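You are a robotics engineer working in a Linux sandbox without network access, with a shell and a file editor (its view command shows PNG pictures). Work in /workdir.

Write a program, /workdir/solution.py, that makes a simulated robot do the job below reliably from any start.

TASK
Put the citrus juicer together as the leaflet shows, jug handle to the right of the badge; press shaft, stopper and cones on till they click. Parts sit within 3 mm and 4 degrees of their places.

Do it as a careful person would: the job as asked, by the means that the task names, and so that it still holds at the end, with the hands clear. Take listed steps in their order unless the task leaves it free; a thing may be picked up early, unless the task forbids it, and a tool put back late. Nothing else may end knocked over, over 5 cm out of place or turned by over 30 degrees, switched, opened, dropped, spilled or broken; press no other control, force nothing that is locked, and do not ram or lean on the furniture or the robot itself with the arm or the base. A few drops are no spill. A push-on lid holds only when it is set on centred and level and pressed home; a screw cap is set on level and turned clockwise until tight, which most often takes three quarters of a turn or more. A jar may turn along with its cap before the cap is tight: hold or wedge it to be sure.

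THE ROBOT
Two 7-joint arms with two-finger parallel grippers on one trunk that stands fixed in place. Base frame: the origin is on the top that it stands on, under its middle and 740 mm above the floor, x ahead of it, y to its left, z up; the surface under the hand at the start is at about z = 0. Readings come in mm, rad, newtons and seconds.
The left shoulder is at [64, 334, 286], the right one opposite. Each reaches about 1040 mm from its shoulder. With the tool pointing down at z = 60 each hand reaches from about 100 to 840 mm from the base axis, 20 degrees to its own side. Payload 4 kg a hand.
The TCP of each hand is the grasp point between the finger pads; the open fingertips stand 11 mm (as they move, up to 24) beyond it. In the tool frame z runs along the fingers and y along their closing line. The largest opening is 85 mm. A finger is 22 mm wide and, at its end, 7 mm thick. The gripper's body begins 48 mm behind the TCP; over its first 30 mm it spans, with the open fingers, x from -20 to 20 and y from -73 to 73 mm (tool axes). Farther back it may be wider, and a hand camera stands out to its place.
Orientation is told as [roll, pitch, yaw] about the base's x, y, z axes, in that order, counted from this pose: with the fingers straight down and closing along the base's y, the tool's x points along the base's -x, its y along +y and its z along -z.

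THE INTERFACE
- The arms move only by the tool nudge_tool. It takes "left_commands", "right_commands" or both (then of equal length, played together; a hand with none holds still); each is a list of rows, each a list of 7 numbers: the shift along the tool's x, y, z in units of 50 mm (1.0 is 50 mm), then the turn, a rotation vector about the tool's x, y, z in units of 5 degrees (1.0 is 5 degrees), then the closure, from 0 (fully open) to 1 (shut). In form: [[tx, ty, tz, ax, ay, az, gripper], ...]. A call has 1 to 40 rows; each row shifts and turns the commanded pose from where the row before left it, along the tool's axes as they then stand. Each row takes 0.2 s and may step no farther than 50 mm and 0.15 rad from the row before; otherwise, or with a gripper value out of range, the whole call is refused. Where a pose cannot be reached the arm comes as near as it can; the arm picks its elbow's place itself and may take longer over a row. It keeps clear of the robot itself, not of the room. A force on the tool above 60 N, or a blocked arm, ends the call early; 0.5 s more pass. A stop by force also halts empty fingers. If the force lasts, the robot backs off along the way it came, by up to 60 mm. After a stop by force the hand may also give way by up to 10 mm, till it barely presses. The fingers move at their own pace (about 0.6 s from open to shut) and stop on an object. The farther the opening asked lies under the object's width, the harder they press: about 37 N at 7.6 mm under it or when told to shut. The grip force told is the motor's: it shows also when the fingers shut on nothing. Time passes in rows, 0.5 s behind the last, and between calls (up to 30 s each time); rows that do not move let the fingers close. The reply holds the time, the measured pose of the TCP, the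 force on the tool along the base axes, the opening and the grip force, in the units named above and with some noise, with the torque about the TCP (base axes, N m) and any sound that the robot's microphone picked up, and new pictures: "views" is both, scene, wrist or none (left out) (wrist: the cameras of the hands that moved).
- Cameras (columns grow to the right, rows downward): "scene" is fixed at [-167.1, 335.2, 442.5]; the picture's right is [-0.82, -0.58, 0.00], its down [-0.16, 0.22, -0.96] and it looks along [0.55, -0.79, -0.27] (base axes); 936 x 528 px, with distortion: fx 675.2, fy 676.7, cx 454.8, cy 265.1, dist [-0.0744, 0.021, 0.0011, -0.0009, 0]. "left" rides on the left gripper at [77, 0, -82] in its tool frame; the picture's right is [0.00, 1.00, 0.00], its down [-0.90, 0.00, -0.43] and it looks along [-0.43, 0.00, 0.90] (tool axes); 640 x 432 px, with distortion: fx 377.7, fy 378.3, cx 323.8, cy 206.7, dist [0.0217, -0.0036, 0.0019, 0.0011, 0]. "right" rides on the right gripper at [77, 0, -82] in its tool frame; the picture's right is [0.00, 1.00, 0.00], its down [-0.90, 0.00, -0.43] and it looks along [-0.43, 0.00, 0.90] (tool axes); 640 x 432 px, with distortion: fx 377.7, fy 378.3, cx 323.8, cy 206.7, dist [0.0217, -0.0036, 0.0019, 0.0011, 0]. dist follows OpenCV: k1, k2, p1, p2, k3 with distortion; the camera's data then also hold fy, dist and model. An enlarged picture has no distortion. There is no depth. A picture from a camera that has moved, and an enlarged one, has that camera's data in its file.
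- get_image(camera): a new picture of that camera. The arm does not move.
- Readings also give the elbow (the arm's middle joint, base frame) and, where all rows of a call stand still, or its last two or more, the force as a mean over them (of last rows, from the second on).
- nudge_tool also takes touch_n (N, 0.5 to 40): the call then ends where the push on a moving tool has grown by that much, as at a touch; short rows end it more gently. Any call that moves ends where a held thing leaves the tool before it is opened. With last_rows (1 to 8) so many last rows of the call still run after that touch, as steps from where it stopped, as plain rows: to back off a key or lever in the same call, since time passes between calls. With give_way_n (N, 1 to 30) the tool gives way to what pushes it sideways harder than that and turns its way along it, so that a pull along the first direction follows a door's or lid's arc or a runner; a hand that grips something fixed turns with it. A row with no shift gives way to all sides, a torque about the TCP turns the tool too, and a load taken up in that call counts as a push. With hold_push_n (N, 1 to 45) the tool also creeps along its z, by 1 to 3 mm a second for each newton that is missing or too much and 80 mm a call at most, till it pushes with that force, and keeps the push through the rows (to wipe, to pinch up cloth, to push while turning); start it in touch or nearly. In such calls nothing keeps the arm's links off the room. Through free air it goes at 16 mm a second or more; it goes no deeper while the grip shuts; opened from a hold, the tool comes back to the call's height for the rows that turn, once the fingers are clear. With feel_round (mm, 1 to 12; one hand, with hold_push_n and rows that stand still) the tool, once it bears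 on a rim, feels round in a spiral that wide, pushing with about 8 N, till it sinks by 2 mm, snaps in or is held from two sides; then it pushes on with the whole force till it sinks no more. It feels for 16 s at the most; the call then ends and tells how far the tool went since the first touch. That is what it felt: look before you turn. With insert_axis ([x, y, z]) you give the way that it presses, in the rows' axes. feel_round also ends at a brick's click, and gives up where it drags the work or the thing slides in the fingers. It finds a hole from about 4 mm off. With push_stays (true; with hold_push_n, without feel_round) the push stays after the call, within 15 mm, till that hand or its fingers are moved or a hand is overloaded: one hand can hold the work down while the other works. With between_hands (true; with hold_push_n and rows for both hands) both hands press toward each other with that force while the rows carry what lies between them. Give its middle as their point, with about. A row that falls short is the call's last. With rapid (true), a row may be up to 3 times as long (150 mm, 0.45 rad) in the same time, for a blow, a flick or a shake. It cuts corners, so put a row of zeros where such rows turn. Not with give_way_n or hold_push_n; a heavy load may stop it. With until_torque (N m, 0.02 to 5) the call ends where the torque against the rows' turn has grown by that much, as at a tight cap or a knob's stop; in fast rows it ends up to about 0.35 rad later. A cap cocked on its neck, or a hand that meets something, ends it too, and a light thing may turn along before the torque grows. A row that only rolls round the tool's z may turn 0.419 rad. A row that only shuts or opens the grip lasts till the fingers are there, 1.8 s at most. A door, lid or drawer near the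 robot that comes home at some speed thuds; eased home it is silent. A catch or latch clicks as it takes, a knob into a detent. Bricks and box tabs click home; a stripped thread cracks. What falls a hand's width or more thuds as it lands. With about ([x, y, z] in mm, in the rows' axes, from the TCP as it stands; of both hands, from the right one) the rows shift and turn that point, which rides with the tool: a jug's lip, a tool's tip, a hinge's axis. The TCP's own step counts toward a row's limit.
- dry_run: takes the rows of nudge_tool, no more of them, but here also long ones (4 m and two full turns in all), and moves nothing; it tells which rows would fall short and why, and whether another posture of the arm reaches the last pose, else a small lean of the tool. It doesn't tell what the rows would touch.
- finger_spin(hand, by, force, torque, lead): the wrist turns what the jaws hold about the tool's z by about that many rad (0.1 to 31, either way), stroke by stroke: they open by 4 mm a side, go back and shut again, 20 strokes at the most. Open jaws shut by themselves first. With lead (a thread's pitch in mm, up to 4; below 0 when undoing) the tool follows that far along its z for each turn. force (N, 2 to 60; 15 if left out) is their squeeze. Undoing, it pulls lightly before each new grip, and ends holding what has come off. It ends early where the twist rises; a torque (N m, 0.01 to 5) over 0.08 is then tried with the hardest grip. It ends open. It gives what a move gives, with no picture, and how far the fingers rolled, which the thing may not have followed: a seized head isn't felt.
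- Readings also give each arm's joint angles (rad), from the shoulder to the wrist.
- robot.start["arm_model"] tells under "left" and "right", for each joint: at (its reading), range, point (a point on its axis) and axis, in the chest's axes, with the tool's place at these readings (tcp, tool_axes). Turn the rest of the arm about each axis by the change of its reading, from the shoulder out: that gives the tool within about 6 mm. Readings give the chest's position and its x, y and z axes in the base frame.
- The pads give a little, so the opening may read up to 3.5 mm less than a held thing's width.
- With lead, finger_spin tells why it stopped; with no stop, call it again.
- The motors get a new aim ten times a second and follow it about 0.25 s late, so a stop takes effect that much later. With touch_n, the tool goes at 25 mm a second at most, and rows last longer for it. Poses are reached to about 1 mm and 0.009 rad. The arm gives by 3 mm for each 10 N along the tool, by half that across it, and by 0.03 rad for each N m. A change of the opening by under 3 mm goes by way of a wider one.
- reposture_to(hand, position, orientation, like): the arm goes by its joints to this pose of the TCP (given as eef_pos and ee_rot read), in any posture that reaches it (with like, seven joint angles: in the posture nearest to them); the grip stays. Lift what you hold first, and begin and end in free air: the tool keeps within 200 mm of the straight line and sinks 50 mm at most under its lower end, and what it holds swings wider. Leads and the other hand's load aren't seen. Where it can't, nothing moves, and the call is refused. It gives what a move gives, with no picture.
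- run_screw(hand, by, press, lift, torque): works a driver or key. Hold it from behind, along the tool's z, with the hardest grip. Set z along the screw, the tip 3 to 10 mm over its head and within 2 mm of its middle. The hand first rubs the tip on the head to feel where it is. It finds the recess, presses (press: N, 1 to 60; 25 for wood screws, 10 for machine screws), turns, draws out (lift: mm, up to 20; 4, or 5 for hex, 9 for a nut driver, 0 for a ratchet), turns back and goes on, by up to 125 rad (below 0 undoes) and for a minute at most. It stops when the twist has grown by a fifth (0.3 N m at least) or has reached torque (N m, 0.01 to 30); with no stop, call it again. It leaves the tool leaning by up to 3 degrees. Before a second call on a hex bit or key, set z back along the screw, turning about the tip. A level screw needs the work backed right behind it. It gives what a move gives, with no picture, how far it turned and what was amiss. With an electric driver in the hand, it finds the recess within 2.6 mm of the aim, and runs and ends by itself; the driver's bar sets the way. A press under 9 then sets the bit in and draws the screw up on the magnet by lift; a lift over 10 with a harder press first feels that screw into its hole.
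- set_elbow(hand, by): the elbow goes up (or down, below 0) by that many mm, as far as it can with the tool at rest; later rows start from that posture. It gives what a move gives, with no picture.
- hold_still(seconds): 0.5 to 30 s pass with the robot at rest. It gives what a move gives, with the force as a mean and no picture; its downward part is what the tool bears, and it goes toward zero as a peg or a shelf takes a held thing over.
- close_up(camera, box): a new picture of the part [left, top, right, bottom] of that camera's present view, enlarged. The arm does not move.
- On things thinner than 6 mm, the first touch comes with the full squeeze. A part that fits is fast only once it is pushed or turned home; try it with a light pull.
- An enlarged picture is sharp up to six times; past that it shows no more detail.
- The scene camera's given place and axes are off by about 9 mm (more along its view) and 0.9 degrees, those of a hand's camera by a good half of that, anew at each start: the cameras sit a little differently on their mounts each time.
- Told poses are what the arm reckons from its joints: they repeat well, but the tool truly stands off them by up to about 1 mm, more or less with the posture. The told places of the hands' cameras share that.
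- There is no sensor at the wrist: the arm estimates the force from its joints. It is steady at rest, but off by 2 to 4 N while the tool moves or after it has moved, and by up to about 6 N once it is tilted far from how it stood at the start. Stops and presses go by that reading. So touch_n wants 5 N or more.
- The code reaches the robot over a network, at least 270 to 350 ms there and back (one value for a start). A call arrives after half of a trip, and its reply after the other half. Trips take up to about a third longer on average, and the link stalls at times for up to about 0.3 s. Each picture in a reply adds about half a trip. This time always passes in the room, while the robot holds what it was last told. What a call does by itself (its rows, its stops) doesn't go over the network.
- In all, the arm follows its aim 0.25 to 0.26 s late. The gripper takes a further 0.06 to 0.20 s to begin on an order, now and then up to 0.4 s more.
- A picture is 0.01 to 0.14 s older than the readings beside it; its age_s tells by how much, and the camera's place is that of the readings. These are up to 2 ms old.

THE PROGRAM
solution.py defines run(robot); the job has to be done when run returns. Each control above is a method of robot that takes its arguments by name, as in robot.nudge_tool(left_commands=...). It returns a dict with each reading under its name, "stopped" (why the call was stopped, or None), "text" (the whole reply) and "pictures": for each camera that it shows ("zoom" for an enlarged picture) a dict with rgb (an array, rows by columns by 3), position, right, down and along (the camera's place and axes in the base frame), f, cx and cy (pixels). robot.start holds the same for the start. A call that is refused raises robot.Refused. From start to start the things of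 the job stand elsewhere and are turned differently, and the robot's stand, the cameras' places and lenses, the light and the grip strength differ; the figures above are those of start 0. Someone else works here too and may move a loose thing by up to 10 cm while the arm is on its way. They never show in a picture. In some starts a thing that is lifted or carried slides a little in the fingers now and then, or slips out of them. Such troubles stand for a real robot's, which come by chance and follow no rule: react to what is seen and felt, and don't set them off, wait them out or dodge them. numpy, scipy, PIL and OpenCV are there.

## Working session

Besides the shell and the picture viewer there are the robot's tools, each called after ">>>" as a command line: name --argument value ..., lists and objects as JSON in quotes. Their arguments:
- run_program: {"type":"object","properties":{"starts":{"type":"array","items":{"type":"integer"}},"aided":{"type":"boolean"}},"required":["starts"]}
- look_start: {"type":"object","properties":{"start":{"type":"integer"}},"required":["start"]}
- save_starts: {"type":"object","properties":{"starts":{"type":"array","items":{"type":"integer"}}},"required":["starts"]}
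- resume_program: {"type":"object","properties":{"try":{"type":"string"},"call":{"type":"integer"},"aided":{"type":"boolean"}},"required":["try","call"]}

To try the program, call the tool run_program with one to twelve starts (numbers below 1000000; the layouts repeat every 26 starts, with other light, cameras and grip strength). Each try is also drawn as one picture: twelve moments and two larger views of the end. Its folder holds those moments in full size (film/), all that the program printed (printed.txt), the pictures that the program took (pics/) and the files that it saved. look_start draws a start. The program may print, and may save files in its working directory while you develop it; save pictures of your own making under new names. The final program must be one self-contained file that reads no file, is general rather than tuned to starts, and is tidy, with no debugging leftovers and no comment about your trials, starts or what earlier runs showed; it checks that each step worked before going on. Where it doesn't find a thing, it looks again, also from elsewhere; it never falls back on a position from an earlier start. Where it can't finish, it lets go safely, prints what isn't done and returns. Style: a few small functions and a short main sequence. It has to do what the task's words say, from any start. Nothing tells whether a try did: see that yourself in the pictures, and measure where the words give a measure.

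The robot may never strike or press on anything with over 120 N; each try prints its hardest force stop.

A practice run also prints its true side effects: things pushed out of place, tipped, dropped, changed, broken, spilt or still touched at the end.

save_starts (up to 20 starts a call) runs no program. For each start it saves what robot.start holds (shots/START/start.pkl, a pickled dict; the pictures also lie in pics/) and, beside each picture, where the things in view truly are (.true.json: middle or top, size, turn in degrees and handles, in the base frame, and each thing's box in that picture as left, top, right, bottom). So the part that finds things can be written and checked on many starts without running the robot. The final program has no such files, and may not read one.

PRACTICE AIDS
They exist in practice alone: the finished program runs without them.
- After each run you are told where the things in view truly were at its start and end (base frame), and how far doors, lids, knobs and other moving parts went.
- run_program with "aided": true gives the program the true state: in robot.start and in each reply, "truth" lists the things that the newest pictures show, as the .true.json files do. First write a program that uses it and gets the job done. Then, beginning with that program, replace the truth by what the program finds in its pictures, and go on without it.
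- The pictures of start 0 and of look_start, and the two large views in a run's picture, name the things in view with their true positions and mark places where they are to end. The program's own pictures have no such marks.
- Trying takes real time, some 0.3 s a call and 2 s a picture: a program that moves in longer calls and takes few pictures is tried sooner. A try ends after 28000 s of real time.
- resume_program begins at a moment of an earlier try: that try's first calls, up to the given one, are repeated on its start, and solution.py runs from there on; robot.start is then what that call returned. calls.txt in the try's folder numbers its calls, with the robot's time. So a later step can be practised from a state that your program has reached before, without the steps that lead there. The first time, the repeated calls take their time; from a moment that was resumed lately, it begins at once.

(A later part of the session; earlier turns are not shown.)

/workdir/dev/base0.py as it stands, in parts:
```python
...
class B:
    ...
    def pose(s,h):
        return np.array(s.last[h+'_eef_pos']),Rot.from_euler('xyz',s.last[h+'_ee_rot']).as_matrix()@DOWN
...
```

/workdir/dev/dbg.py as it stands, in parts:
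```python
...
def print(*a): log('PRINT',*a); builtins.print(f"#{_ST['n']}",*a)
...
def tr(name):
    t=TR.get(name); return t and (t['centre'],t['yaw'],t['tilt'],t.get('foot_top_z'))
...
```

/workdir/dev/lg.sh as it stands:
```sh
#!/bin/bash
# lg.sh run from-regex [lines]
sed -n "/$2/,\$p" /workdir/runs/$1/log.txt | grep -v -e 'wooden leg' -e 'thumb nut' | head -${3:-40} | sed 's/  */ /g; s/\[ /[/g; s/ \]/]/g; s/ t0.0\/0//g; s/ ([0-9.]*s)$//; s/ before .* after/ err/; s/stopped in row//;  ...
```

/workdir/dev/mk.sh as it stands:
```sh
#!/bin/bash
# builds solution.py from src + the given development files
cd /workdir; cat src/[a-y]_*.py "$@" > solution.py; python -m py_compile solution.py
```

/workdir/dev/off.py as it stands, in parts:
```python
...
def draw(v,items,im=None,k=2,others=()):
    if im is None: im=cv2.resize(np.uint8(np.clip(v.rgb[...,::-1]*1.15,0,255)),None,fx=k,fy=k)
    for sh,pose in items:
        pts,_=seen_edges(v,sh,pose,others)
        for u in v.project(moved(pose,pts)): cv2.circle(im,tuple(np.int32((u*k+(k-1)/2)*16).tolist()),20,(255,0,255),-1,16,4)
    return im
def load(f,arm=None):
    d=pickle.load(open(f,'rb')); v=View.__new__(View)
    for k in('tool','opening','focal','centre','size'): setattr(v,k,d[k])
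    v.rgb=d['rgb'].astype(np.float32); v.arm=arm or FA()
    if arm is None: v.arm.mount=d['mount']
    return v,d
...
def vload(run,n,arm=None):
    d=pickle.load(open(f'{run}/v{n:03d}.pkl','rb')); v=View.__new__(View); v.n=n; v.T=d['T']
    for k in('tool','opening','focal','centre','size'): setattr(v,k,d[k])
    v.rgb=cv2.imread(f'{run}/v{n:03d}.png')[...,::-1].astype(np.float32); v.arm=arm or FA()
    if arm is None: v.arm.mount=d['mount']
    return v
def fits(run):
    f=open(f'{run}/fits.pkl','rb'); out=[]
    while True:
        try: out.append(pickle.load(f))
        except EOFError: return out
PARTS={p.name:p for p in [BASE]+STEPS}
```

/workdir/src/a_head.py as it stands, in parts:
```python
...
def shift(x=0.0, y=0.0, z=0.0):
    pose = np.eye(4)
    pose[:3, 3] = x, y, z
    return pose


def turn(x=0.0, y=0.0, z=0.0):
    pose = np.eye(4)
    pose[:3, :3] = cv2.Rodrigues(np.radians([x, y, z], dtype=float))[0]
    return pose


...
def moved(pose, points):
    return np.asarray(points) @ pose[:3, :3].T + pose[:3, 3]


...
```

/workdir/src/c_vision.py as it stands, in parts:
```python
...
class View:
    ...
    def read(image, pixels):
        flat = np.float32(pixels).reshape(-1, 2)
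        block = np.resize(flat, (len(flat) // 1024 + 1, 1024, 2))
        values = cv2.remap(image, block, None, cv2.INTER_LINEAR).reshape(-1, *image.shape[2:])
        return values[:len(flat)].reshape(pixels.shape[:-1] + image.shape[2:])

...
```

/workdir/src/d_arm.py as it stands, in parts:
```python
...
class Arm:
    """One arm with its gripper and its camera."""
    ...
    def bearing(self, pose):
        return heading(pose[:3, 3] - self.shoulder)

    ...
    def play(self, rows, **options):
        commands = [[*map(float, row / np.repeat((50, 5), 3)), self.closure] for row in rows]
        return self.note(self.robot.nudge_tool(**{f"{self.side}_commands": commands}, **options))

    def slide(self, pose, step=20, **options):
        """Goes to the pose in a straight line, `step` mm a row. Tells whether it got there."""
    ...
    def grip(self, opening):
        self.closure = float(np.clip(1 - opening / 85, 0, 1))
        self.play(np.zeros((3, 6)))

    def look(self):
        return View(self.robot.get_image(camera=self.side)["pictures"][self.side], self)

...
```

>>> run_program --starts '[1,0,2,3]' --aided true

```text
start 1: the program ran to its end; ended at 339 s after 122 calls; force stops 0; side effects: cj bung is still touched; picture: runs/024_start1/film.png
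truly, at the start (base frame, mm): juicer base middle [273.0, -177.0, 35.0], turned -115.0 degrees; juice jug middle [217.0, -454.0, 35.0], turned 96.0 degrees; fine juice sieve middle [250.0, 20.0, 14.0], turned 144.0 degrees; pulp strainer middle [457.0, 195.0, 17.0], turned -139.0 degrees; pulp wiper middle [434.0, -170.0, 8.0], turned -83.0 degrees; dust cover middle [438.0, -377.0, 37.0], turned -106.0 degrees; drive shaft middle [305.0, 211.0, 52.0], turned 130.0 degrees; spout stopper middle [461.0, 79.0, 11.0], turned 13.0 degrees; small reamer cone middle [423.0, -30.0, 20.0], turned -81.0 degrees; large reamer cone middle [479.0, -534.0, 27.0], turned -24.0 degrees; juicer leaflet middle [629.0, -160.0, 133.0], turned -90.0 degrees; press spindle middle [325.0, 335.0, 31.0], turned -90.0 degrees; spindle holder middle [325.0, 335.0, 15.0], turned -90.0 degrees
truly, at the end (base frame, mm): juicer base middle [273.0, -177.0, 35.0], turned -115.0 degrees; juice jug middle [270.0, -181.0, 97.0], turned -117.0 degrees; fine juice sieve middle [250.0, 20.0, 14.0], turned 144.0 degrees; pulp strainer middle [457.0, 195.0, 17.0], turned -139.0 degrees; pulp wiper middle [434.0, -170.0, 8.0], turned -83.0 degrees; dust cover middle [438.0, -377.0, 37.0], turned -106.0 degrees; drive shaft middle [273.0, -177.0, 114.0], turned 166.0 degrees; spout stopper middle [304.0, -105.0, 135.0], turned 28.0 degrees; small reamer cone middle [423.0, -30.0, 20.0], turned -81.0 degrees; large reamer cone middle [479.0, -534.0, 27.0], turned -24.0 degrees; juicer leaflet middle [629.0, -160.0, 133.0], turned -90.0 degrees
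#89 ['heard: pop'] juice jug
#119 ['heard: pop'] spout stopper
#119 the spout stopper does not go home
#122 CRASH SystemError('loaded')
#122 BAD ['stopper 8.4 0 0', 'sieve 231.0 0 0']

start 0: the program ran to its end; ended at 831 s after 320 calls; force stops 0; side effects: none; picture: runs/024_start0/film.png
truly, at the start (base frame, mm): juicer base middle [315.0, -660.0, 35.0], turned -90.0 degrees; juice jug middle [255.0, -877.0, 35.0], turned -50.0 degrees; fine juice sieve middle [231.0, -473.0, 14.0], turned -3.0 degrees; pulp strainer middle [436.0, -329.0, 17.0], turned 73.0 degrees; pulp wiper middle [449.0, -641.0, 8.0], turned 110.0 degrees; dust cover middle [453.0, -896.0, 37.0], turned -97.0 degrees; drive shaft middle [368.0, -469.0, 52.0], turned 125.0 degrees; spout stopper middle [488.0, -1059.0, 11.0], turned -55.0 degrees; small reamer cone middle [280.0, -324.0, 20.0], turned 166.0 degrees; large reamer cone middle [343.0, -1061.0, 27.0], turned 62.0 degrees; three-armed plate middle [427.0, -15.0, 9.0], turned -90.0 degrees; press spindle middle [325.0, -165.0, 31.0], turned -90.0 degrees; wooden leg middle [300.0, -20.0, 30.0], turned -90.0 degrees; wooden leg middle [300.0, -80.0, 30.0], turned -90.0 degrees; wooden leg middle [300.0, 40.0, 30.0], turned -90.0 degrees; pasta press leaflet middle [629.0, 170.0, 133.0], turned -90.0 degrees
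truly, at the end (base frame, mm): juicer base middle [315.0, -660.0, 35.0], turned -90.0 degrees; juice jug middle [315.0, -667.0, 97.0], turned -90.0 degrees; fine juice sieve middle [315.0, -661.0, 133.0], turned -2.0 degrees; pulp strainer middle [316.0, -662.0, 144.0], turned 73.0 degrees; pulp wiper middle [315.0, -661.0, 138.0], turned 89.0 degrees; dust cover middle [316.0, -662.0, 191.0], turned -96.0 degrees; drive shaft middle [315.0, -661.0, 114.0], turned 111.0 degrees; spout stopper middle [315.0, -584.0, 127.0], turned 110.0 degrees; small reamer cone middle [315.0, -661.0, 167.0], turned 107.0 degrees; large reamer cone middle [315.0, -661.0, 177.0], turned 78.0 degrees
#233 ['heard: snap, pop'] small reamer cone
#243 no click
#280 no click
#319 no click
#320 ALL GOOD []

start 2: the program ran to its end; ended at 146 s after 43 calls; force stops 0; side effects: none; picture: runs/024_start2/film.png
truly, at the start (base frame, mm): juicer base middle [214.0, -204.0, 35.0], turned -50.0 degrees; juice jug middle [325.0, -416.0, 35.0], turned 178.0 degrees; fine juice sieve middle [131.0, -60.0, 14.0], turned -45.0 degrees; pulp strainer middle [204.0, 211.0, 17.0], turned -142.0 degrees; pulp wiper middle [372.0, -70.0, 8.0], turned 25.0 degrees; dust cover middle [492.0, -241.0, 37.0], turned 72.0 degrees; drive shaft middle [331.0, -161.0, 52.0], turned -154.0 degrees; spout stopper middle [513.0, -390.0, 11.0], turned 175.0 degrees; small reamer cone middle [120.0, 89.0, 20.0], turned -135.0 degrees; large reamer cone middle [633.0, -334.0, 27.0], turned -46.0 degrees; juicer leaflet middle [487.0, 49.0, 133.0], turned -45.0 degrees
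truly, at the end (base frame, mm): juicer base middle [214.0, -204.0, 35.0], turned -50.0 degrees; juice jug middle [325.0, -416.0, 35.0], turned 178.0 degrees; fine juice sieve middle [131.0, -60.0, 14.0], turned -45.0 degrees; pulp strainer middle [204.0, 211.0, 17.0], turned -142.0 degrees; pulp wiper middle [372.0, -70.0, 8.0], turned 25.0 degrees; dust cover middle [492.0, -241.0, 37.0], turned 72.0 degrees; drive shaft middle [331.0, -161.0, 52.0], turned -154.0 degrees; spout stopper middle [513.0, -390.0, 11.0], turned 175.0 degrees; small reamer cone middle [120.0, 89.0, 20.0], turned -135.0 degrees; large reamer cone middle [633.0, -334.0, 27.0], turned -46.0 degrees; juicer leaflet middle [487.0, 49.0, 133.0], turned -45.0 degrees
#43 CRASH Setback('there is no free way for the hand')
#43 BAD ['shaft 139.2 0 0', 'jug 241.8 -132 0']

start 3: the program ran to its end; ended at 99 s after 37 calls; force stops 0; side effects: none; picture: runs/024_start3/film.png
truly, at the start (base frame, mm): juicer base middle [212.0, 129.0, 35.0], turned -156.0 degrees; juice jug middle [133.0, -121.0, 35.0], turned 91.0 degrees; fine juice sieve middle [216.0, 422.0, 14.0], turned 79.0 degrees; pulp strainer middle [394.0, 302.0, 17.0], turned -89.0 degrees; pulp wiper middle [375.0, 150.0, 8.0], turned 58.0 degrees; dust cover middle [337.0, -71.0, 37.0], turned -56.0 degrees; drive shaft middle [341.0, 409.0, 52.0], turned 33.0 degrees; spout stopper middle [288.0, 307.0, 11.0], turned -158.0 degrees; small reamer cone middle [542.0, 373.0, 20.0], turned 149.0 degrees; large reamer cone middle [464.0, -233.0, 27.0], turned 18.0 degrees; press spindle middle [275.0, 585.0, 31.0], turned -90.0 degrees; juicer leaflet middle [579.0, 90.0, 133.0], turned -90.0 degrees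; three-armed plate middle [377.0, 735.0, 9.0], turned -90.0 degrees; spindle holder middle [275.0, 585.0, 15.0], turned -90.0 degrees; wooden leg middle [250.0, 670.0, 30.0], turned -90.0 degrees; pasta press leaflet middle [579.0, 920.0, 133.0], turned -90.0 degrees
truly, at the end (base frame, mm): juicer base middle [212.0, 129.0, 35.0], turned -156.0 degrees; juice jug middle [133.0, -121.0, 35.0], turned 91.0 degrees; fine juice sieve middle [216.0, 422.0, 14.0], turned 79.0 degrees; pulp strainer middle [394.0, 302.0, 17.0], turned -89.0 degrees; pulp wiper middle [375.0, 150.0, 8.0], turned 58.0 degrees; dust cover middle [337.0, -71.0, 37.0], turned -56.0 degrees; drive shaft middle [341.0, 409.0, 52.0], turned 33.0 degrees; spout stopper middle [288.0, 307.0, 11.0], turned -158.0 degrees; small reamer cone middle [542.0, 373.0, 20.0], turned 149.0 degrees; large reamer cone middle [464.0, -233.0, 27.0], turned 18.0 degrees; juicer leaflet middle [579.0, 90.0, 133.0], turned -90.0 degrees
#37 CRASH Setback("the camera's pictures do not agree")
#37 BAD ['shaft 314.5 0 0', 'jug 265.8 -113 0']
```

```bash
cd /workdir; dev/lg.sh 024_start1 '#5[2-3] ' 26 | cut -c1-170; echo; dev/lg.sh 024_start1 '#84 ' 22 | cut -c1-170;  dev/lg.sh 024_start1 'add_part spout' 60 | grep -v ' off ' | grep -v nud| cut -c1-170; grep '#119' runs/024_start1/log.txt
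```

```text
 #52 t137 rep r [272.0, -175.1, 186.2] [-0.2 0.3 -29.3] F [1.3, 1.7, 0.0] w 11.5 39.6 
 > check_hold right
 fit v53 drive shaft [271.2 -175.1 87.3] d [-0.4 0.7 -0.8] [0.7 0.6 0.] sup 0.98 e 0.81 err [0.2 0.7 -0.7] t1.1/0
 #55 t145 nud r [272.3, -175.4, 161.7] [-0.2 0.3 -29.2] F [0.1, 0.9, -0.7] w 11.5 39.9 {'touch_n': 7} 
 off [0.3 -0.3 0.1] [0.1 0.2 0.]
 > release right
 #56 t146 nud r [272.3, -175.4, 161.7] [-0.2 0.2 -29.2] F [0.3, 1.2, -0.2] w 24.5 0.0 
 #57 t148 nud r [271.9, -175.1, 207.0] [-0.1 0.2 -29.2] F [-2.0, 0.9, -2.4] w 24.5 0.1 
 off [-0.2 0. 0.4] [0.1 0.1 0.]
 #58 t151 nud r [272.0, -175.1, 206.6] [-0.1 0.2 -29.2] F [-2.1, -0.1, -0.8] w 85.2 0.1 
 > is_seated drive shaft
 #59 t153 rep r [285.9, -181.2, 274.3] [0. -0.1 -23.8] F [0.0, 0.8, -0.6] w 85.2 0.1 
 fit v61 drive shaft [271.7 -174.9 62.] d [-0.2 -0.3 0.] [-0.7 0.1 0.] sup 0.98 e 0.86 err [0.3 1.7 -1.] t0.7/0
 > press_home
 > press drive shaft
 #62 t155 rep r [271.4, -175.5, 205.0] [-0.3 0. -24.4] F [0.8, -1.0, 0.6] w 85.2 0.0 
 #63 t158 nud r [272.5, -175.0, 204.7] [-0.2 0. -24.4] F [-0.4, -0.4, -0.7] w 0.0 32.3 
 #64 t163 nud r [272.3, -174.9, 190.2] [-0.2 0. -24.4] F [0.4, 0.4, 0.6] w 0.0 32.3 {'touch_n': 10} ['heard: snap', ' 22 : TOUCH']
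 off [0.4 0.3 0.] [0.2 -0. -0.2]
 #65 t164 nud r [271.7, -175.1, 204.7] [-0.2 0. -24.4] F [-0.4, 0.9, -1.1] w 0.0 32.2 
 off [-0.2 0.1 -0.2] [0.2 -0. -0.2]
 #66 t166 nud r [271.7, -175.1, 204.9] [-0.2 0. -24.4] F [-0.3, 1.1, -1.1] w 85.2 0.2 
 > add_part juice jug
 plan right tilt 12 r 202 stopover None
 > sight_seat juice jug right
 #67 t181 rep r [272.9, -172.8, 249.3] [0.3 12. 71.] F [0.2, -1.8, -0.7] w 85.2 0.1 

 #84 t243 rep r [272.9, -173.3, 269.5] [-0.3 12.1 71.1] F [2.7, -0.9, -1.5] w 20.8 39.8 
 #85 t245 rep r [272.9, -173.5, 248.8] [-0.3 12.1 71.1] F [-1.4, -1.5, 0.2] w 20.8 39.8 
 > check_hold right
 fit v86 juice jug [272.1 -175.1 182.3] d [-1.2 -0.3 -0.9] [-0.7 1.3 -0.9] sup 0.83 e 0.40 err [-0.3 0.9 0.2] y1.7 t1.5/2
 #88 t254 nud r [273.3, -172.9, 217.7] [-0.3 12.2 71.] F [-0.4, -1.7, 0.3] w 20.8 40.0 {'touch_n': 7} 
 off [-0. -0. 0.1] [0.1 0.2 -0.1]
 PRINT ['heard: pop'] juice jug
 #89 t262 nud r [273.1, -173.2, 185.6] [-0.3 12.1 71.] F [1.0, -0.3, 0.3] w 20.8 40.2 {'touch_n': 7} ['heard: pop']
 off [-0.2 -0.3 -0.] [0.1 0. -0.1]
 #90 t270 nud r [273.2, -173.0, 154.0] [-0.4 12.1 71.] F [2.9, 0.7, -1.0] w 20.8 39.9 {'touch_n': 7} 
 off [-0.1 -0.1 0.4] [0.2 0.1 -0.1]
 #91 t277 nud r [273.8, -172.3, 128.5] [-0.3 12.2 71.] F [0.3, 0.4, -0.2] w 20.8 39.8 {'touch_n': 7} [' 33 : TOUCH']
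 off [0.5 0.6 0.] [0.1 0.2 -0.1]
 > release right
 #92 t279 nud r [272.8, -172.6, 128.6] [-0.3 12.2 71.] F [1.9, 0.1, -0.2] w 33.2 0.1 
 #93 t281 nud r [275.4, -163.9, 172.8] [-0.3 12.1 71.1] F [-0.4, -0.6, -0.6] w 33.2 0.1 
 off [-0.8 0.1 0.3] [0.1 0. -0.2]
 #94 t283 nud r [275.5, -164.1, 172.3] [-0.2 12.2 71.1] F [-0.2, 0.7, 0.7] w 85.2 0.1 
 > is_seated juice jug
 #95 t285 rep r [280.6, -163.1, 273.8] [0.1 0.1 55.9] F [-0.1, 1.2, -0.9] w 85.2 0.1 
 fit v97 juice jug [271.8 -175.1 62.4] d [-0.5 -0.5 0.4] [-0. -0.2 0.2] sup 0.88 e 0.64 err [-0.4 0.8 0.4] y2.6 t0.2/0
 > press_home
 > add_part spout stopper
 plan right tilt 0 r 570 stopover None
 > sight_seat spout stopper right
 #103 t301 rep r [304.6, -105.5, 173.7] [0.1 0. 71.1] F [-0.5, -1.4, -0.1] w 85.2 0.0 
 fit v104 juicer base [271.7 -174.4 0.] d [0.2 -0.3 0.] [0. 0. 0.] sup 0.74 e 0.57 err [-1.3 2.6 0.] y0.4
 fit v105 juice jug [271.7 -174.1 62.] d [-0.2 -0.2 0.] [0. 0. 0.] sup 0.64 e 0.24 err [-0.7 1.7 0.] y2.4
 > pick spout stopper right
 #106 t306 rep r [459.4, 77.2, 176.1] [0. 0.1 65.6] F [-0.5, -0.3, -0.9] w 85.2 0.0 
 search v107 spout stopper [459. 81.5] 0.88 err 3 | [468. 152.] 0.11 err 73
 fit v108 spout stopper [459.4 80.6 0.] d [-0.4 -0.1 0.] [0. 0. 0.] sup 1.00 e 0.91 err [-1.6 1.6 0.]
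 fit v111 spout stopper [459.9 80.6 0.] d [-0.2 -0. 0.] [0. 0. 0.] sup 1.00 e 0.92 err [-1.1 1.6 0.]
 fit v114 spout stopper [459.8 80.8 0.] d [-0.2 0.1 0.] [0. 0. 0.] sup 1.00 e 0.71 err [-0.2 1.8 0.]
 fit v114 spout stopper [459.9 81. -0.1] d [0.1 0.2 -0.1] [0.4 -0.1 -0.] sup 1.00 e 0.71 err [-0.2 1.9 -0.1] t0.5/0
 > insert right
 #116 t325 rep r [303.6, -104.1, 174.1] [0.1 0.1 70.8] F [0.6, 1.6, -2.0] w 21.5 39.9 
 > check_hold right
 fit v117 spout stopper [303.4 -103.5 140.5] d [-0. 0.6 -0.7] [0.3 0.4 -0.] sup 0.98 e 0.68 err [-0.5 1.5 -0.5] t0.7/0
 PRINT ['heard: pop'] spout stopper
 PRINT the spout stopper does not go home
 > recover spout stopper
 Traceback (most recent call last):
 File "solution.py", line 1113, in add_part
 bring(bench, part)
 ~~~~~^^^^^^^^^^^^^
 File "solution.py", line 1094, in bring
 return insert(bench, arm, seat)
 File "solution.py", line 1192, in g
 try: r=f(*a,**k)
 ~^^^^^^^^
 File "solution.py", line 1048, in insert
 raise Setback(f"the {part.name} does not go home")
<run_path>.Setback: the spout stopper does not go home

During handling of the above exception, another exception occurred:

Traceback (most recent call last):
 File "solution.py", line 1221, in run
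 try: _run(Spy(robot))
 ~~~~^^^^^^^^^^^^
 File "solution.py", line 1130, in run
 add_part(bench, part)
 ~~~~~~~~^^^^^^^^^^^^^
 File "solution.py", line 1192, in g
 try: r=f(*a,**k)
 ~^^^^^^^^
 File "solution.py", line 1122, in add_part
 recover(bench, part)
 ~~~~~~~^^^^^^^^^^^^^
 File "solution.py", line 1192, in g
 try: r=f(*a,**k)
```

```bash
cd /workdir && dev/lg.sh 024_start1 'pick juice jug' 34 | grep -v ' off '| cut -c1-170; cat > dev/show.py <<'E'
exec(open('/workdir/dev/off.py').read())
# show.py run n n ... : last fit of each picture, before (top) and after (bottom)
run='/workdir/runs/'+sys.argv[1]; ims=[]; ns=list(map(int,sys.argv[2:])); W=min(620,1300//len(ns))
for n in ns:
    F=[f for f in fits(run) if f[0]==n]; v=vload(run,n)
    xs=[draw(v,[(PARTS[F[-1][1]].shape,F[-1][i])] if F else [],k=1) for i in(3,4)]
    ims.append(np.vstack([cv2.resize(x,(W,W*2//3),interpolation=cv2.INTER_AREA) for x in xs]))
cv2.imwrite('/workdir/dev/v.png',np.hstack(ims))
E
```

```text
 > pick juice jug right
 #70 t199 rep r [224.9, -492.1, 221.6] [-0.3 12. -78.8] F [-0.3, 0.9, -0.1] w 85.2 0.1 
 search v71 juice jug [213. -457.] 0.13 err 5 | [243. -454.] 0.05 err 26
 > hunt juice jug
 #72 t202 rep r [183.3, -400.5, 355.3] [0. 0. -58.8] F [1.4, -1.3, -0.2] w 85.2 0.1 
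 search v73 juice jug [217.5 -458.5] 0.59 err 5 | [406.5 -376.] 0.30 err 205
 facing 97.8 1.00 T ([217.0, -454.0, 35.0], 96.0, 0, [0.0, 70.0])
 #74 t205 rep r [226.4, -493.8, 221.9] [0. 12. -76.8] F [0.4, -0.7, 0.4] w 85.2 0.0 
 fit v75 juice jug [218.8 -459.3 0.] d [-0.1 0.2 0.] [0. 0. 0.] sup 0.86 e 0.58 err [1. 0.3 0.] y1.8
 fit v75 juice jug [218.8 -459.4 0.] d [-0. -0. 0.] [0. 0. -0.6] sup 0.95 e 0.70 err [1.2 0.3 0.] y-0.3
 #76 t208 nud r [226.4, -493.5, 222.2] [0. 11.9 -76.7] F [-0.6, 0.1, 0.4] w 32.5 0.1 
 #77 t214 nud r [221.0, -471.0, 109.9] [-0.2 12.1 -78.8] F [1.3, -1.7, -1.9] w 32.5 0.0 {'touch_n': 10} 
 fit v78 juice jug [218.2 -459.8 0.] d [-0.4 -0.1 0.] [0. 0. 0.] sup 0.87 e 0.69 err [0.6 -0.1 0.] y-0.3
 fit v78 juice jug [218.2 -459.8 0.] d [-0. 0. 0.] [0. 0. -0.1] sup 0.87 e 0.69 err [0.6 -0.1 0.] y-0.3
 #79 t219 nud r [218.3, -462.8, 65.5] [-0.3 12.1 -78.8] F [-0.8, -1.0, 1.0] w 32.5 0.0 {'touch_n': 8} 
 #80 t220 nud r [218.4, -462.8, 65.6] [-0.2 12. -78.8] F [-0.5, 0.7, 1.4] w 20.8 40.2 
 fit v81 juice jug [217.9 -459.8 0.] d [-0.1 -0.4 0.] [0. 0. -0.] sup 0.90 e 0.43 err [0.3 -0.2 0.] y-0.3
 fit v81 juice jug [218. -459.8 0.] d [0. -0.1 0.] [0. 0. 0.1] sup 0.89 e 0.42 err [0.4 -0.1 0.] y-0.2
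 fit v81 juice jug [217.9 -460.9 0.9] d [-1.1 0.1 0.9] [-0. 0.9 -0.1] sup 0.99 e 0.44 err [0.3 -0.7 0.8] y-0.3 t1.0/0
 #82 t223 nud r [218.5, -462.4, 105.7] [-0.2 12. -78.8] F [-0.9, -0.8, -3.2] w 20.8 39.2 
 > insert right
 #83 t227 rep r [219.0, -462.4, 269.8] [-0.1 12. -78.7] F [0.6, -0.3, -2.7] w 20.8 39.8 
 #84 t243 rep r [272.9, -173.3, 269.5] [-0.3 12.1 71.1] F [2.7, -0.9, -1.5] w 20.8 39.8 
 #85 t245 rep r [272.9, -173.5, 248.8] [-0.3 12.1 71.1] F [-1.4, -1.5, 0.2] w 20.8 39.8 
 > check_hold right
 fit v86 juice jug [272.1 -175.1 182.3] d [-1.2 -0.3 -0.9] [-0.7 1.3 -0.9] sup 0.83 e 0.40 err [-0.3 0.9 0.2] y1.7 t1.5/2
 #88 t254 nud r [273.3, -172.9, 217.7] [-0.3 12.2 71.] F [-0.4, -1.7, 0.3] w 20.8 40.0 {'touch_n': 7} 
 PRINT ['heard: pop'] juice jug
 #89 t262 nud r [273.1, -173.2, 185.6] [-0.3 12.1 71.] F [1.0, -0.3, 0.3] w 20.8 40.2 {'touch_n': 7} ['heard: pop']
```

```bash
cd /workdir && python dev/show.py 024_start1 71 81 86 && echo ok
```

```text
ok
```

View /workdir/dev/v.png

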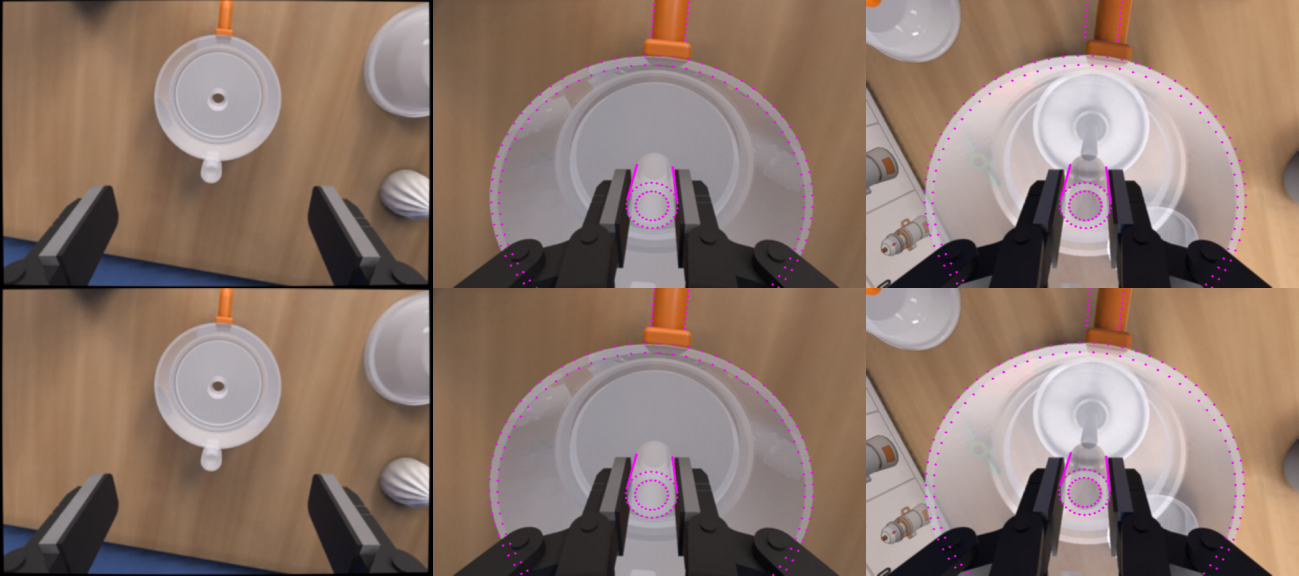

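```bash
cd /workdir && dev/lg.sh 024_start0 'add_part small' 200 | grep -e heard -e TOUCH -e 'fit v2[23]' -e '> press '| cut -c1-190; echo; dev/lg.sh 024_start2 'find_leaflet' 70 | grep -v -e search -e File -e '~' | cut -c1-170 | head -50
```

```text
 fit v222 small reamer cone [314.4 -660.4 183.1] d [-0. 0.3 -0.2] [0.6 -0.6 0.] sup 0.94 e 0.72 err [-0.8 -0.4 -1.2] t0.5/0
 fit v230 small reamer cone [314.5 -660.5 149.5] d [-0. -0.1 2.5] [-0.1 0.3 -0.] sup 0.88 e 0.86 err [-0.5 -0.6 1.3] t0.3/0
 > press small reamer cone
 PRINT ['heard: snap, pop'] small reamer cone
 #233 t616 nud r [315.2, -660.8, 210.4] [-0.2 0.5 120.4] F [1.5, 0.4, 1.6] w 0.0 29.1 {'touch_n': 10} ['heard: snap, pop', ' 25 : TOUCH']
 > press small reamer cone
 #237 t628 nud r [315.3, -661.6, 210.5] [-0.2 0.1 120.4] F [0.8, 0.7, 2.1] w 0.0 27.9 {'touch_n': 16} [' 28 : TOUCH']
 > press small reamer cone
 #241 t642 nud r [316.3, -663.4, 210.7] [-0.3 1. 120.4] F [1.2, 0.1, 3.0] w 0.0 26.9 {'touch_n': 24} [' 34 : TOUCH']
 > press large reamer cone
 #270 t713 nud r [315.5, -660.9, 227.0] [0. 0.3 120.3] F [1.7, 2.3, 0.7] w 0.0 29.6 {'touch_n': 10} ['heard: snap', ' 24 : TOUCH']
 > press large reamer cone
 #274 t725 nud r [315.6, -661.3, 226.7] [0. 0.3 120.3] F [3.3, 0.1, 3.0] w 0.0 28.3 {'touch_n': 16} [' 27 : TOUCH']
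 > press large reamer cone
 #278 t738 nud r [317.2, -663.7, 226.7] [-0.1 1.3 120.3] F [1.5, 0.4, 1.5] w 0.0 26.4 {'touch_n': 24} [' 32 : TOUCH']
 #300 t791 nud r [314.1, -659.9, 237.1] [0. 11.7 125.3] F [1.3, 0.4, -0.3] w 23.6 37.1 {'touch_n': 7} [' 36 : TOUCH']
 > press large reamer cone
 #309 t806 nud r [315.4, -661.1, 240.6] [0.1 0. 120.4] F [1.3, 1.6, 0.4] w 23.6 37.2 {'touch_n': 10} [' 7 : TOUCH']
 > press large reamer cone
 #313 t816 nud r [315.5, -661.0, 240.5] [0.2 0. 120.5] F [1.0, 0.9, -0.7] w 23.6 37.2 {'touch_n': 16} [' 11 : TOUCH']
 > press large reamer cone
 #317 t825 nud r [315.6, -661.2, 240.4] [0.2 0. 120.5] F [-0.1, 1.3, 4.7] w 23.6 36.9 {'touch_n': 24} [' 16 : TOUCH']

 find_leaflet [487.5 46.2 0.] [0. 0. 44.4] 0.91 T ([487.0, 49.0, 133.0], -45.0, 0, [0.0, 265.0])
 note_table -590 190 -550
 facing 24.0 0.86 T ([372.0, -70.0, 8.0], 25.0, 0, [0.0, 16.0])
 facing 176.8 0.86 T ([325.0, -416.0, 35.0], 178.0, 0, [0.0, 70.0])
 choose_home left -31
 choose_home right -65
 > calibrate left
 #21 t66 rep r [192.6, -620.7, 429.7] [-0.2 -0.1 114.6] F [-0.3, 0.2, 0.7] w 85.1 0.0 ['POSTURE [-1.14, 0.02, -0.0, 1.45, -0.0, 1.68, -0.0] [-0.609, 0.003, 0.55, 1.463, -
 #22 t81 rep l [210.2, -202.0, 120.5] [0. 0.1 -34.3] F [-0.4, 0.6, 0.9] w 85.1 0.1 
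 fit v23 juicer base [213.9 -204.2 6.1] d [0.1 -0.9 0.1] [-0.3 -0.1 -0.] sup 0.89 e 0.85 err [0. -0.1 6.1] y3.3 t0.3/0
 #24 t86 rep l [203.5, -132.0, 240.0] [-0.1 0. 5.7] F [0.5, -0.1, -1.1] w 85.1 0.0 
 fit v25 juicer base [212.3 -206. 6.9] d [-0.9 -0.2 3.9] [-0.5 -0.4 -0.] sup 0.91 e 0.88 err [-1.7 -1.6 6.9] y3.3 t0.7/0
 #26 t91 rep l [233.1, -211.8, 119.8] [0.2 0.1 65.7] F [0.4, 0.9, 1.0] w 85.1 0.0 
 fit v27 juicer base [214.4 -205.8 5.3] d [0.5 -0.6 -0.7] [-0.3 -0.9 -0.] sup 0.91 e 0.85 err [0.1 -1.2 5.3] y3.3 t0.9/0
 #28 t95 rep l [242.2, -130.2, 240.3] [-0.2 0.3 105.6] F [0.1, -0.1, 0.0] w 85.1 0.0 
 fit v29 juicer base [215.8 -205. 5.8] d [0.8 0.9 -0.2] [0.7 -0.6 -0.] sup 0.96 e 0.86 err [1.2 -1. 5.8] y3.3 t0.9/0
 #30 t100 rep l [195.7, -223.0, 119.6] [0. -0.2 145.6] F [0.0, 0.9, 1.9] w 85.1 0.1 
 fit v31 juicer base [215.6 -205.8 5.5] d [0.3 1.2 -0.5] [0.5 -0.6 -0.] sup 0.96 e 0.87 err [1.1 -1.8 5.5] y3.3 t0.7/0
 #32 t105 rep l [179.4, -138.6, 240.0] [0. -0.1 -154.2] F [-0.1, -1.0, 0.0] w 85.1 0.1 
 fit v33 juicer base [215. -203.3 5.4] d [0.2 0.5 -0.6] [0.5 -0.1 -0.] sup 0.94 e 0.89 err [0.8 0.5 5.4] y3.3 t0.5/0
 #34 t109 rep l [210.0, -202.2, 120.0] [0. -0.2 -114.3] F [-0.3, 1.3, 1.7] w 85.1 0.1 
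 fit v35 juicer base [214.9 -204.1 5.6] d [-0.4 0.9 -0.4] [0.3 0.3 -0.] sup 0.95 e 0.87 err [0.9 -0.3 5.6] y3.3 t0.4/0
 fit_mount left juicer base 7 views res 0.44 [-2.5 -3. 4.7] [-0.38, 0.72, -0.33]
 facing -46.2 0.12 T ([214.0, -204.0, 35.0], -50.0, 0, [0.0, 70.0])
 facing 24.5 0.93 T ([372.0, -70.0, 8.0], 25.0, 0, [0.0, 16.0])
 facing 176.9 0.95 T ([325.0, -416.0, 35.0], 178.0, 0, [0.0, 70.0])
 > find_badge
 #36 t128 rep l [197.5, -220.1, 201.4] [0.2 19.9 39.4] F [-0.5, 1.3, -0.1] w 85.1 0.0 
 facing -30.4 0.30 T ([214.0, -204.0, 35.0], -50.0, 0, [0.0, 70.0])
 #38 t131 rep l [198.5, -220.5, 201.6] [0.2 20.1 60.9] F [0.5, 1.0, -0.9] w 85.1 0.2 
 facing -24.8 0.26 T ([214.0, -204.0, 35.0], -50.0, 0, [0.0, 70.0])
 #40 t138 rep l [286.1, -231.1, 209.6] [0. 0. 151.6] F [0.8, -0.1, 0.1] w 85.1 0.0 
 facing 68.1 0.00 T ([214.0, -204.0, 35.0], -50.0, 0, [0.0, 70.0])
 #42 t145 rep l [225.7, -122.1, 209.6] [0.3 -0.1 -110.3] F [0.3, -0.8, 0.4] w 85.1 0.1 
 facing 168.1 0.00 T ([214.0, -204.0, 35.0], -50.0, 0, [0.0, 70.0])
 Traceback (most recent call last):
 try: _run(Spy(robot))
 survey(bench)
 find_badge(bench)
 try: r=f(*a,**k)
 view = bench.look_at(moved(place, (0, -75, 35)), 270, [bench.arm], side=heading(-place[:, 1]))
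```

```bash
cd /workdir && dev/lg.sh 024_start3 'calibrate' 20 | grep -v -e File -e '~' | cut -c1-170 | head -50
```

```text
 > calibrate left
 #21 t60 rep r [380.0, -325.2, 429.8] [0. -0.1 -179.3] F [0.5, 0.2, 1.5] w 85.3 0.2 ['POSTURE [0.01, 0.02, -0.0, 1.45, -0.0, 1.68, -0.0] [0.33, 0.01, 0.325, 1.456, -0.003
 #22 t65 rep l [207.9, 135.8, 120.1] [0. 0. -12.6] F [0.1, -0.5, -0.5] w 85.3 0.0 
 fit v23 juicer base [207.6 128.8 -0.5] d [-0.3 0.9 -0.5] [0.5 -0.2 -0.] sup 0.89 e 0.85 err [-4.4 0.1 -0.5] y2.1 t0.5/0
 #24 t69 rep l [176.4, 197.7, 240.3] [0. 0.1 27.3] F [0.6, -0.5, -0.3] w 85.3 0.0 
 fit v25 juicer base [208.8 125.5 -0.] d [0.1 1.1 -0.] [0.7 -0.1 -0.] sup 0.88 e 0.89 err [-3.3 -3.2 -0.] y2.1 t0.7/0
 #26 t75 rep l [233.4, 134.4, 119.8] [-0.3 0.1 87.2] F [0.6, 0.4, 0.6] w 85.3 0.0 
 fit v27 juicer base [211.8 125.3 -4.] d [-0.4 -0.1 -1.] [0.3 0.3 -0.] sup 0.70 e 0.78 err [-0.4 -3.6 -4.] y2.1 t0.4/0
 #28 t78 rep l [211.6, 213.6, 240.2] [0. 0.1 127.3] F [0.8, -0.6, -0.7] w 85.3 0.0 
 fit v29 juicer base [213.9 127.3 -0.4] d [-1.2 -0.4 2.6] [-0. 0.2 -0.] sup 0.96 e 0.87 err [1.8 -1.7 -0.4] y2.1 t0.2/0
 #30 t84 rep l [202.9, 111.2, 120.1] [-0.1 0.2 167.1] F [-0.3, 0.3, -0.6] w 85.3 0.0 
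 fit v31 juicer base [215.1 129. -0.2] d [-0.4 0.7 -0.2] [0.1 0.3 -0.] sup 0.89 e 0.85 err [2.9 0.1 -0.2] y2.1 t0.3/0
 #32 t89 rep l [157.1, 182.6, 239.7] [0.1 0.1 -132.6] F [-0.8, -0.4, -0.5] w 85.3 0.1 
 fit v33 juicer base [212. 131.5 -0.4] d [-0.7 -0.2 2.6] [0.3 -0.2 -0.] sup 0.89 e 0.87 err [0. 2.7 -0.4] y2.1 t0.3/0
 #34 t93 rep l [208.3, 135.4, 119.7] [-0.2 0.1 -92.6] F [0.1, 0.7, 0.0] w 85.3 0.0 
 fit v35 juicer base [210.8 132.2 -0.6] d [0.7 -0.1 -0.6] [0.3 -0.2 -0.] sup 0.88 e 0.84 err [-1.2 3.5 -0.6] y2.1 t0.4/0
 fit_mount left juicer base 7 views res 1.61 [-0.8 3.8 1.4] [0.18, 0.51, -0.35]
 > hunt juicer base
 #36 t98 rep l [234.0, 196.2, 355.0] [-0.1 -0.2 -112.6] F [-0.5, -0.8, 0.2] w 85.3 0.1 
 search v37 juicer base [210. 131.] 0.86 err 3 | [321. -25.] 0.27 err 189
```

```bash
cd /workdir && grep -e heard runs/024_start1/log.txt | grep -v PRINT | cut -c1-150; cat > dev/e4.py <<'E'
def _run(robot):
    a=Arm(robot,'right')
    p=a.pose.copy(); p[:3,3]=(315,-660.4,147+26.7)
    a.grip(54); a.slide(p,step=3); a.grip(0)
    for i in range(6):
        a.slide(shift(z=1)@a.aim,step=.3); a.look()
        print(a.pose[:3,3],a.force,a.snaps,a.pops,tr('small reamer cone'),tr('drive shaft'))
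E
cat dev/dbg.py dev/e4.py >/tmp/x.py; dev/mk.sh /tmp/x.py
```

```text
    #64 t163 nud r [272.3, -174.9, 190.2] [ -0.2   0.  -24.4] F [0.4, 0.4, 0.6] w 0.0 32.3 {'touch_n': 10} ['heard: snap', 'stopped in row 22 (right h
   #89 t262 nud r [273.1, -173.2, 185.6] [-0.3 12.1 71. ] F [1.0, -0.3, 0.3] w 20.8 40.2 {'touch_n': 7} ['heard: pop']
    #100 t295 nud r [271.5, -176.2, 189.9] [-0.1  0.2 50.4] F [0.0, 0.4, 1.9] w 0.0 29.4 {'touch_n': 10} ['heard: snap', 'stopped in row 21 (right han
   #119 t332 nud r [304.2, -103.5, 157.0] [ 0.1  0.  70.8] F [-1.6, -1.1, 1.3] w 21.2 40.1 {'touch_n': 7} ['heard: pop', 'stopped in row 25 (right han
```

>>> resume_program --try "024_start0" --call 235 --aided true

```text
start 0: the program ran to its end; ended at 642 s after 17 calls; force stops 0; side effects: cj small is still touched; picture: runs/025_start0/film.png
truly, at the start (base frame, mm): juicer base middle [315.0, -660.0, 35.0], turned -90.0 degrees; juice jug middle [255.0, -877.0, 35.0], turned -50.0 degrees; fine juice sieve middle [231.0, -473.0, 14.0], turned -3.0 degrees; pulp strainer middle [436.0, -329.0, 17.0], turned 73.0 degrees; pulp wiper middle [449.0, -641.0, 8.0], turned 110.0 degrees; dust cover middle [453.0, -896.0, 37.0], turned -97.0 degrees; drive shaft middle [368.0, -469.0, 52.0], turned 125.0 degrees; spout stopper middle [488.0, -1059.0, 11.0], turned -55.0 degrees; small reamer cone middle [280.0, -324.0, 20.0], turned 166.0 degrees; large reamer cone middle [343.0, -1061.0, 27.0], turned 62.0 degrees; three-armed plate middle [427.0, -15.0, 9.0], turned -90.0 degrees; press spindle middle [325.0, -165.0, 31.0], turned -90.0 degrees; wooden leg middle [300.0, -20.0, 30.0], turned -90.0 degrees; wooden leg middle [300.0, -80.0, 30.0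], turned -90.0 degrees; wooden leg middle [300.0, 40.0, 30.0], turned -90.0 degrees; pasta press leaflet middle [629.0, 170.0, 133.0], turned -90.0 degrees
truly, at the end (base frame, mm): juicer base middle [315.0, -660.0, 35.0], turned -90.0 degrees; juice jug middle [314.0, -666.0, 100.0], turned -90.0 degrees; fine juice sieve middle [314.0, -660.0, 136.0], turned -2.0 degrees; pulp strainer middle [314.0, -661.0, 147.0], turned 74.0 degrees; pulp wiper middle [315.0, -660.0, 141.0], turned 90.0 degrees; dust cover middle [453.0, -896.0, 37.0], turned -97.0 degrees; drive shaft middle [315.0, -660.0, 119.0], turned 111.0 degrees; spout stopper middle [314.0, -583.0, 130.0], turned 110.0 degrees; small reamer cone middle [315.0, -660.0, 172.0], turned 107.0 degrees; juicer leaflet middle [634.0, -645.0, 133.0], turned -88.0 degrees
#5 [ 315.  -661.3  175.4] [3.2 0.5 1.2] 0 0 ([315.0, -660.0, 168.0], 107.0, 0, [148.0, 188.0]) ([315.0, -660.0, 115.0], 111.0, 0, [63.0, 167.0])
#7 [ 314.8 -661.2  175.4] [ 2.5 -0.3  1.5] 0 0 ([315.0, -660.0, 168.0], 107.0, 0, [148.0, 188.0]) ([315.0, -660.0, 115.0], 111.0, 0, [63.0, 167.0])
#9 [ 314.8 -661.   176.1] [ 1.9  0.6 -1.4] 0 0 ([315.0, -660.0, 169.0], 107.0, 0, [149.0, 189.0]) ([315.0, -660.0, 116.0], 111.0, 0, [64.0, 168.0])
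#11 [ 314.8 -661.2  177.5] [ 3.6  0.8 -2.4] 0 0 ([315.0, -660.0, 170.0], 107.0, 0, [150.0, 190.0]) ([315.0, -660.0, 117.0], 111.0, 0, [65.0, 169.0])
#13 [ 314.8 -661.3  178.4] [ 2.8  1.4 -3. ] 0 0 ([315.0, -660.0, 171.0], 107.0, 0, [151.0, 191.0]) ([315.0, -660.0, 118.0], 111.0, 0, [66.0, 170.0])
#15 [ 314.6 -661.1  179.6] [ 0.   0.1 -3.7] 0 0 ([315.0, -660.0, 172.0], 107.0, 0, [152.0, 192.0]) ([315.0, -660.0, 119.0], 111.0, 0, [67.0, 171.0])
#15 BAD ['shaft 5.0 0 0', 'jug 3.2 0 0']
```

```bash
cd /workdir && cat > /tmp/a.py <<'E'
import pickle,glob,sys
for run,lo,hi in(('024_start1',55,122),('024_start0',220,320),('025_start0',0,9),('020_start11',228,290),('020_start6',222,260)):
    last=None
    for f in sorted(glob.glob(f'/workdir/runs/{run}/v*.pkl')):
        n=int(f[-7:-4])
        if lo<=n<=hi:
            T=pickle.load(open(f,'rb'))['T']
            s=[(T[k]['centre'],T[k]['tilt']) for k in('drive shaft',) if k in T]+[T[k]['foot_top_z'][0] for k in('drive shaft','small reamer cone','large reamer cone') if k in T and 50<T[k]['foot_top_z'][0]<155]
            if s!=last: print(run,n,s)
            last=s
print(T['drive shaft'])
E
python /tmp/a.py; head -8 runs/025_start0/log.txt | cut -c1-160
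```

```text
024_start1 60 [([272.0, -177.0, 115.0], 0), 63.0]
024_start1 68 [([273.0, -177.0, 114.0], 0), 62.0]
024_start1 96 [([273.0, -176.0, 114.0], 0), 62.0]
024_start1 104 [([273.0, -177.0, 114.0], 0), 62.0]
024_start0 222 [([315.0, -660.0, 114.0], 0), 62.0]
024_start0 229 [([315.0, -660.0, 114.0], 0), 62.0, 148.0]
024_start0 245 [([315.0, -660.0, 114.0], 0), 62.0, 147.0]
024_start0 266 [([315.0, -660.0, 114.0], 0), 62.0, 147.0, 151.0]
024_start0 282 [([315.0, -661.0, 114.0], 0), 62.0, 147.0, 150.0]
025_start0 5 [([315.0, -660.0, 115.0], 0), 63.0, 148.0]
025_start0 9 [([315.0, -660.0, 116.0], 0), 64.0, 149.0]
020_start11 228 [([309.0, -164.0, 114.0], 0), 62.0]
020_start11 238 [([309.0, -164.0, 114.0], 0), 62.0, 147.0]
020_start11 262 [([309.0, -164.0, 114.0], 0), 62.0, 147.0, 150.0]
020_start6 222 [([316.0, -367.0, 114.0], 0), 62.0, 147.0]
020_start6 233 [([316.0, -366.0, 114.0], 0), 62.0, 147.0, 150.0]
{'name': 'drive shaft', 'centre': [316.0, -366.0, 114.0], 'size': [28.0, 28.0, 104.0], 'yaw': -62.0, 'tilt': 0, 'foot_top_z': [62.0, 166.0]}
 #1 t622 nud r [314.6, -660.1, 224.7] [ -0.1   0.  120.4] F [2.4, 2.2, -1.9] w 54.2 0.0  
 #2 t627 nud r [314.8, -661.1, 173.5] [ -0.1  -0.1 120.4] F [0.9, 0.9, -1.7] w 54.2 0.2  
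    off [-0.2 -0.7 -0.2] [-0.  -0.1  0. ]
 #3 t629 nud r [315.0, -661.2, 173.9] [ -0.1   0.  120.4] F [1.1, 0.7, -0.1] w 40.9 36.4  
 #4 t630 nud r [315.0, -661.3, 175.4] [ -0.1   0.  120.4] F [3.2, 0.5, 1.2] w 40.9 37.2  
    off [ 0.  -0.9  0.7] [-0.  0.  0.]
 PRINT [ 315.  -661.3  175.4] [3.2 0.5 1.2] 0 0 ([315.0, -660.0, 168.0], 107.0, 0, [148.0, 188.0]) ([315.0, -660.0, 115.0], 111.0, 0, [63.0, 167.0])
 #6 t632 nud r [314.8, -661.2, 175.4] [ -0.1   0.  120.4] F [2.5, -0.3, 1.5] w 40.9 36.1  
```

```bash
cd /workdir && cat > dev/e4.py <<'E'
def _run(robot):
    a=Arm(robot,'right'); a.closure=1.0
    p0=a.pose.copy(); R=turn(z=-a.bearing(p0))
    a.play([np.array([0,0,1.,0,0,0])]*12)
    for i in range(18):
        a.play([np.array([0,0,.5,0,0,0])]+[np.zeros(6)]*2)
        d=moved(R,a.pose[:3,3]-p0[:3,3])
        print(round(p0[2,3]-12.5-i*.5,1),d[:2],a.pose[2,3],moved(R,a.force),a.snaps,a.pops)
E
cat dev/dbg.py dev/e4.py >/tmp/x.py; dev/mk.sh /tmp/x.py
```

```text
(no output)
```

>>> resume_program --try "024_start0" --call 232 --aided true

```text
start 0: the program ran to its end; ended at 641 s after 21 calls; force stops 0; side effects: cj small is still touched; picture: runs/026_start0/film.png
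truly, at the start (base frame, mm): juicer base middle [315.0, -660.0, 35.0], turned -90.0 degrees; juice jug middle [255.0, -877.0, 35.0], turned -50.0 degrees; fine juice sieve middle [231.0, -473.0, 14.0], turned -3.0 degrees; pulp strainer middle [436.0, -329.0, 17.0], turned 73.0 degrees; pulp wiper middle [449.0, -641.0, 8.0], turned 110.0 degrees; dust cover middle [453.0, -896.0, 37.0], turned -97.0 degrees; drive shaft middle [368.0, -469.0, 52.0], turned 125.0 degrees; spout stopper middle [488.0, -1059.0, 11.0], turned -55.0 degrees; small reamer cone middle [280.0, -324.0, 20.0], turned 166.0 degrees; large reamer cone middle [343.0, -1061.0, 27.0], turned 62.0 degrees; three-armed plate middle [427.0, -15.0, 9.0], turned -90.0 degrees; press spindle middle [325.0, -165.0, 31.0], turned -90.0 degrees; wooden leg middle [300.0, -20.0, 30.0], turned -90.0 degrees; wooden leg middle [300.0, -80.0, 30.0], turned -90.0 degrees; wooden leg middle [300.0, 40.0, 30.0], turned -90.0 degrees; pasta press leaflet middle [629.0, 170.0, 133.0], turned -90.0 degrees
truly, at the end (base frame, mm): juicer base middle [315.0, -660.0, 35.0], turned -90.0 degrees; juice jug middle [315.0, -666.0, 97.0], turned -90.0 degrees; fine juice sieve middle [315.0, -660.0, 133.0], turned -2.0 degrees; pulp strainer middle [315.0, -661.0, 144.0], turned 74.0 degrees; pulp wiper middle [315.0, -661.0, 138.0], turned 90.0 degrees; dust cover middle [453.0, -896.0, 37.0], turned -97.0 degrees; drive shaft middle [315.0, -661.0, 114.0], turned 111.0 degrees; spout stopper middle [314.0, -583.0, 127.0], turned 110.0 degrees; small reamer cone middle [315.0, -661.0, 167.0], turned 106.0 degrees; juicer leaflet middle [634.0, -645.0, 133.0], turned -88.0 degrees
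#2 213.0 [-0.4 -0.1] 212.4 [1.7 0.2 0.8] 0 0
#3 212.5 [-0.4 -0.1] 212.4 [1.  0.8 1.1] 0 0
#4 212.0 [-0.3 -0. ] 211.9 [1.3 2.4 1.3] 0 0
#5 211.5 [-0.3 -0.1] 211.9 [1.1 2.4 0.8] 0 0
#6 211.0 [-0.3 -0. ] 211.4 [0.8 3.  1.7] 0 0
#7 210.5 [-0.4  0.1] 210.8 [0.4 1.5 0.7] 1 0
#8 210.0 [-0.4  0.2] 210.7 [-0.7  2.   3.4] 1 0
#9 209.5 [-0.4  0.2] 210.7 [-0.5  2.   4.2] 1 0
#10 ['heard: pop'] None
#10 209.0 [-0.   0.1] 210.4 [0.3 1.4 3.7] 1 1
#11 208.5 [-0.   0.1] 210.4 [0.5 1.4 3.7] 1 1
#12 208.0 [ 0.8 -0.1] 210.3 [0.2 2.6 7.5] 1 1
#13 207.5 [ 0.6 -0.1] 210.3 [0.5 2.  7.8] 1 1
#14 207.0 [ 0.6 -0.1] 210.3 [-0.   1.8  8.1] 1 1
#15 206.5 [ 0.6 -0.1] 210.2 [0.5 2.  9. ] 1 1
#16 206.0 [ 0.6 -0.1] 210.2 [1.1 1.7 8.6] 1 1
#17 205.5 [ 0.8 -0.1] 210.1 [ 0.1  2.2 10.4] 1 1
#18 205.0 [ 0.8 -0.1] 210.1 [-0.6  2.3  9.9] 1 1
#19 204.5 [ 1.2 -0.1] 210.1 [-1.4  1.2 10.7] 1 1
#19 BAD ['cone 428.7 0 0', 'cover 314.0 0 0']
```

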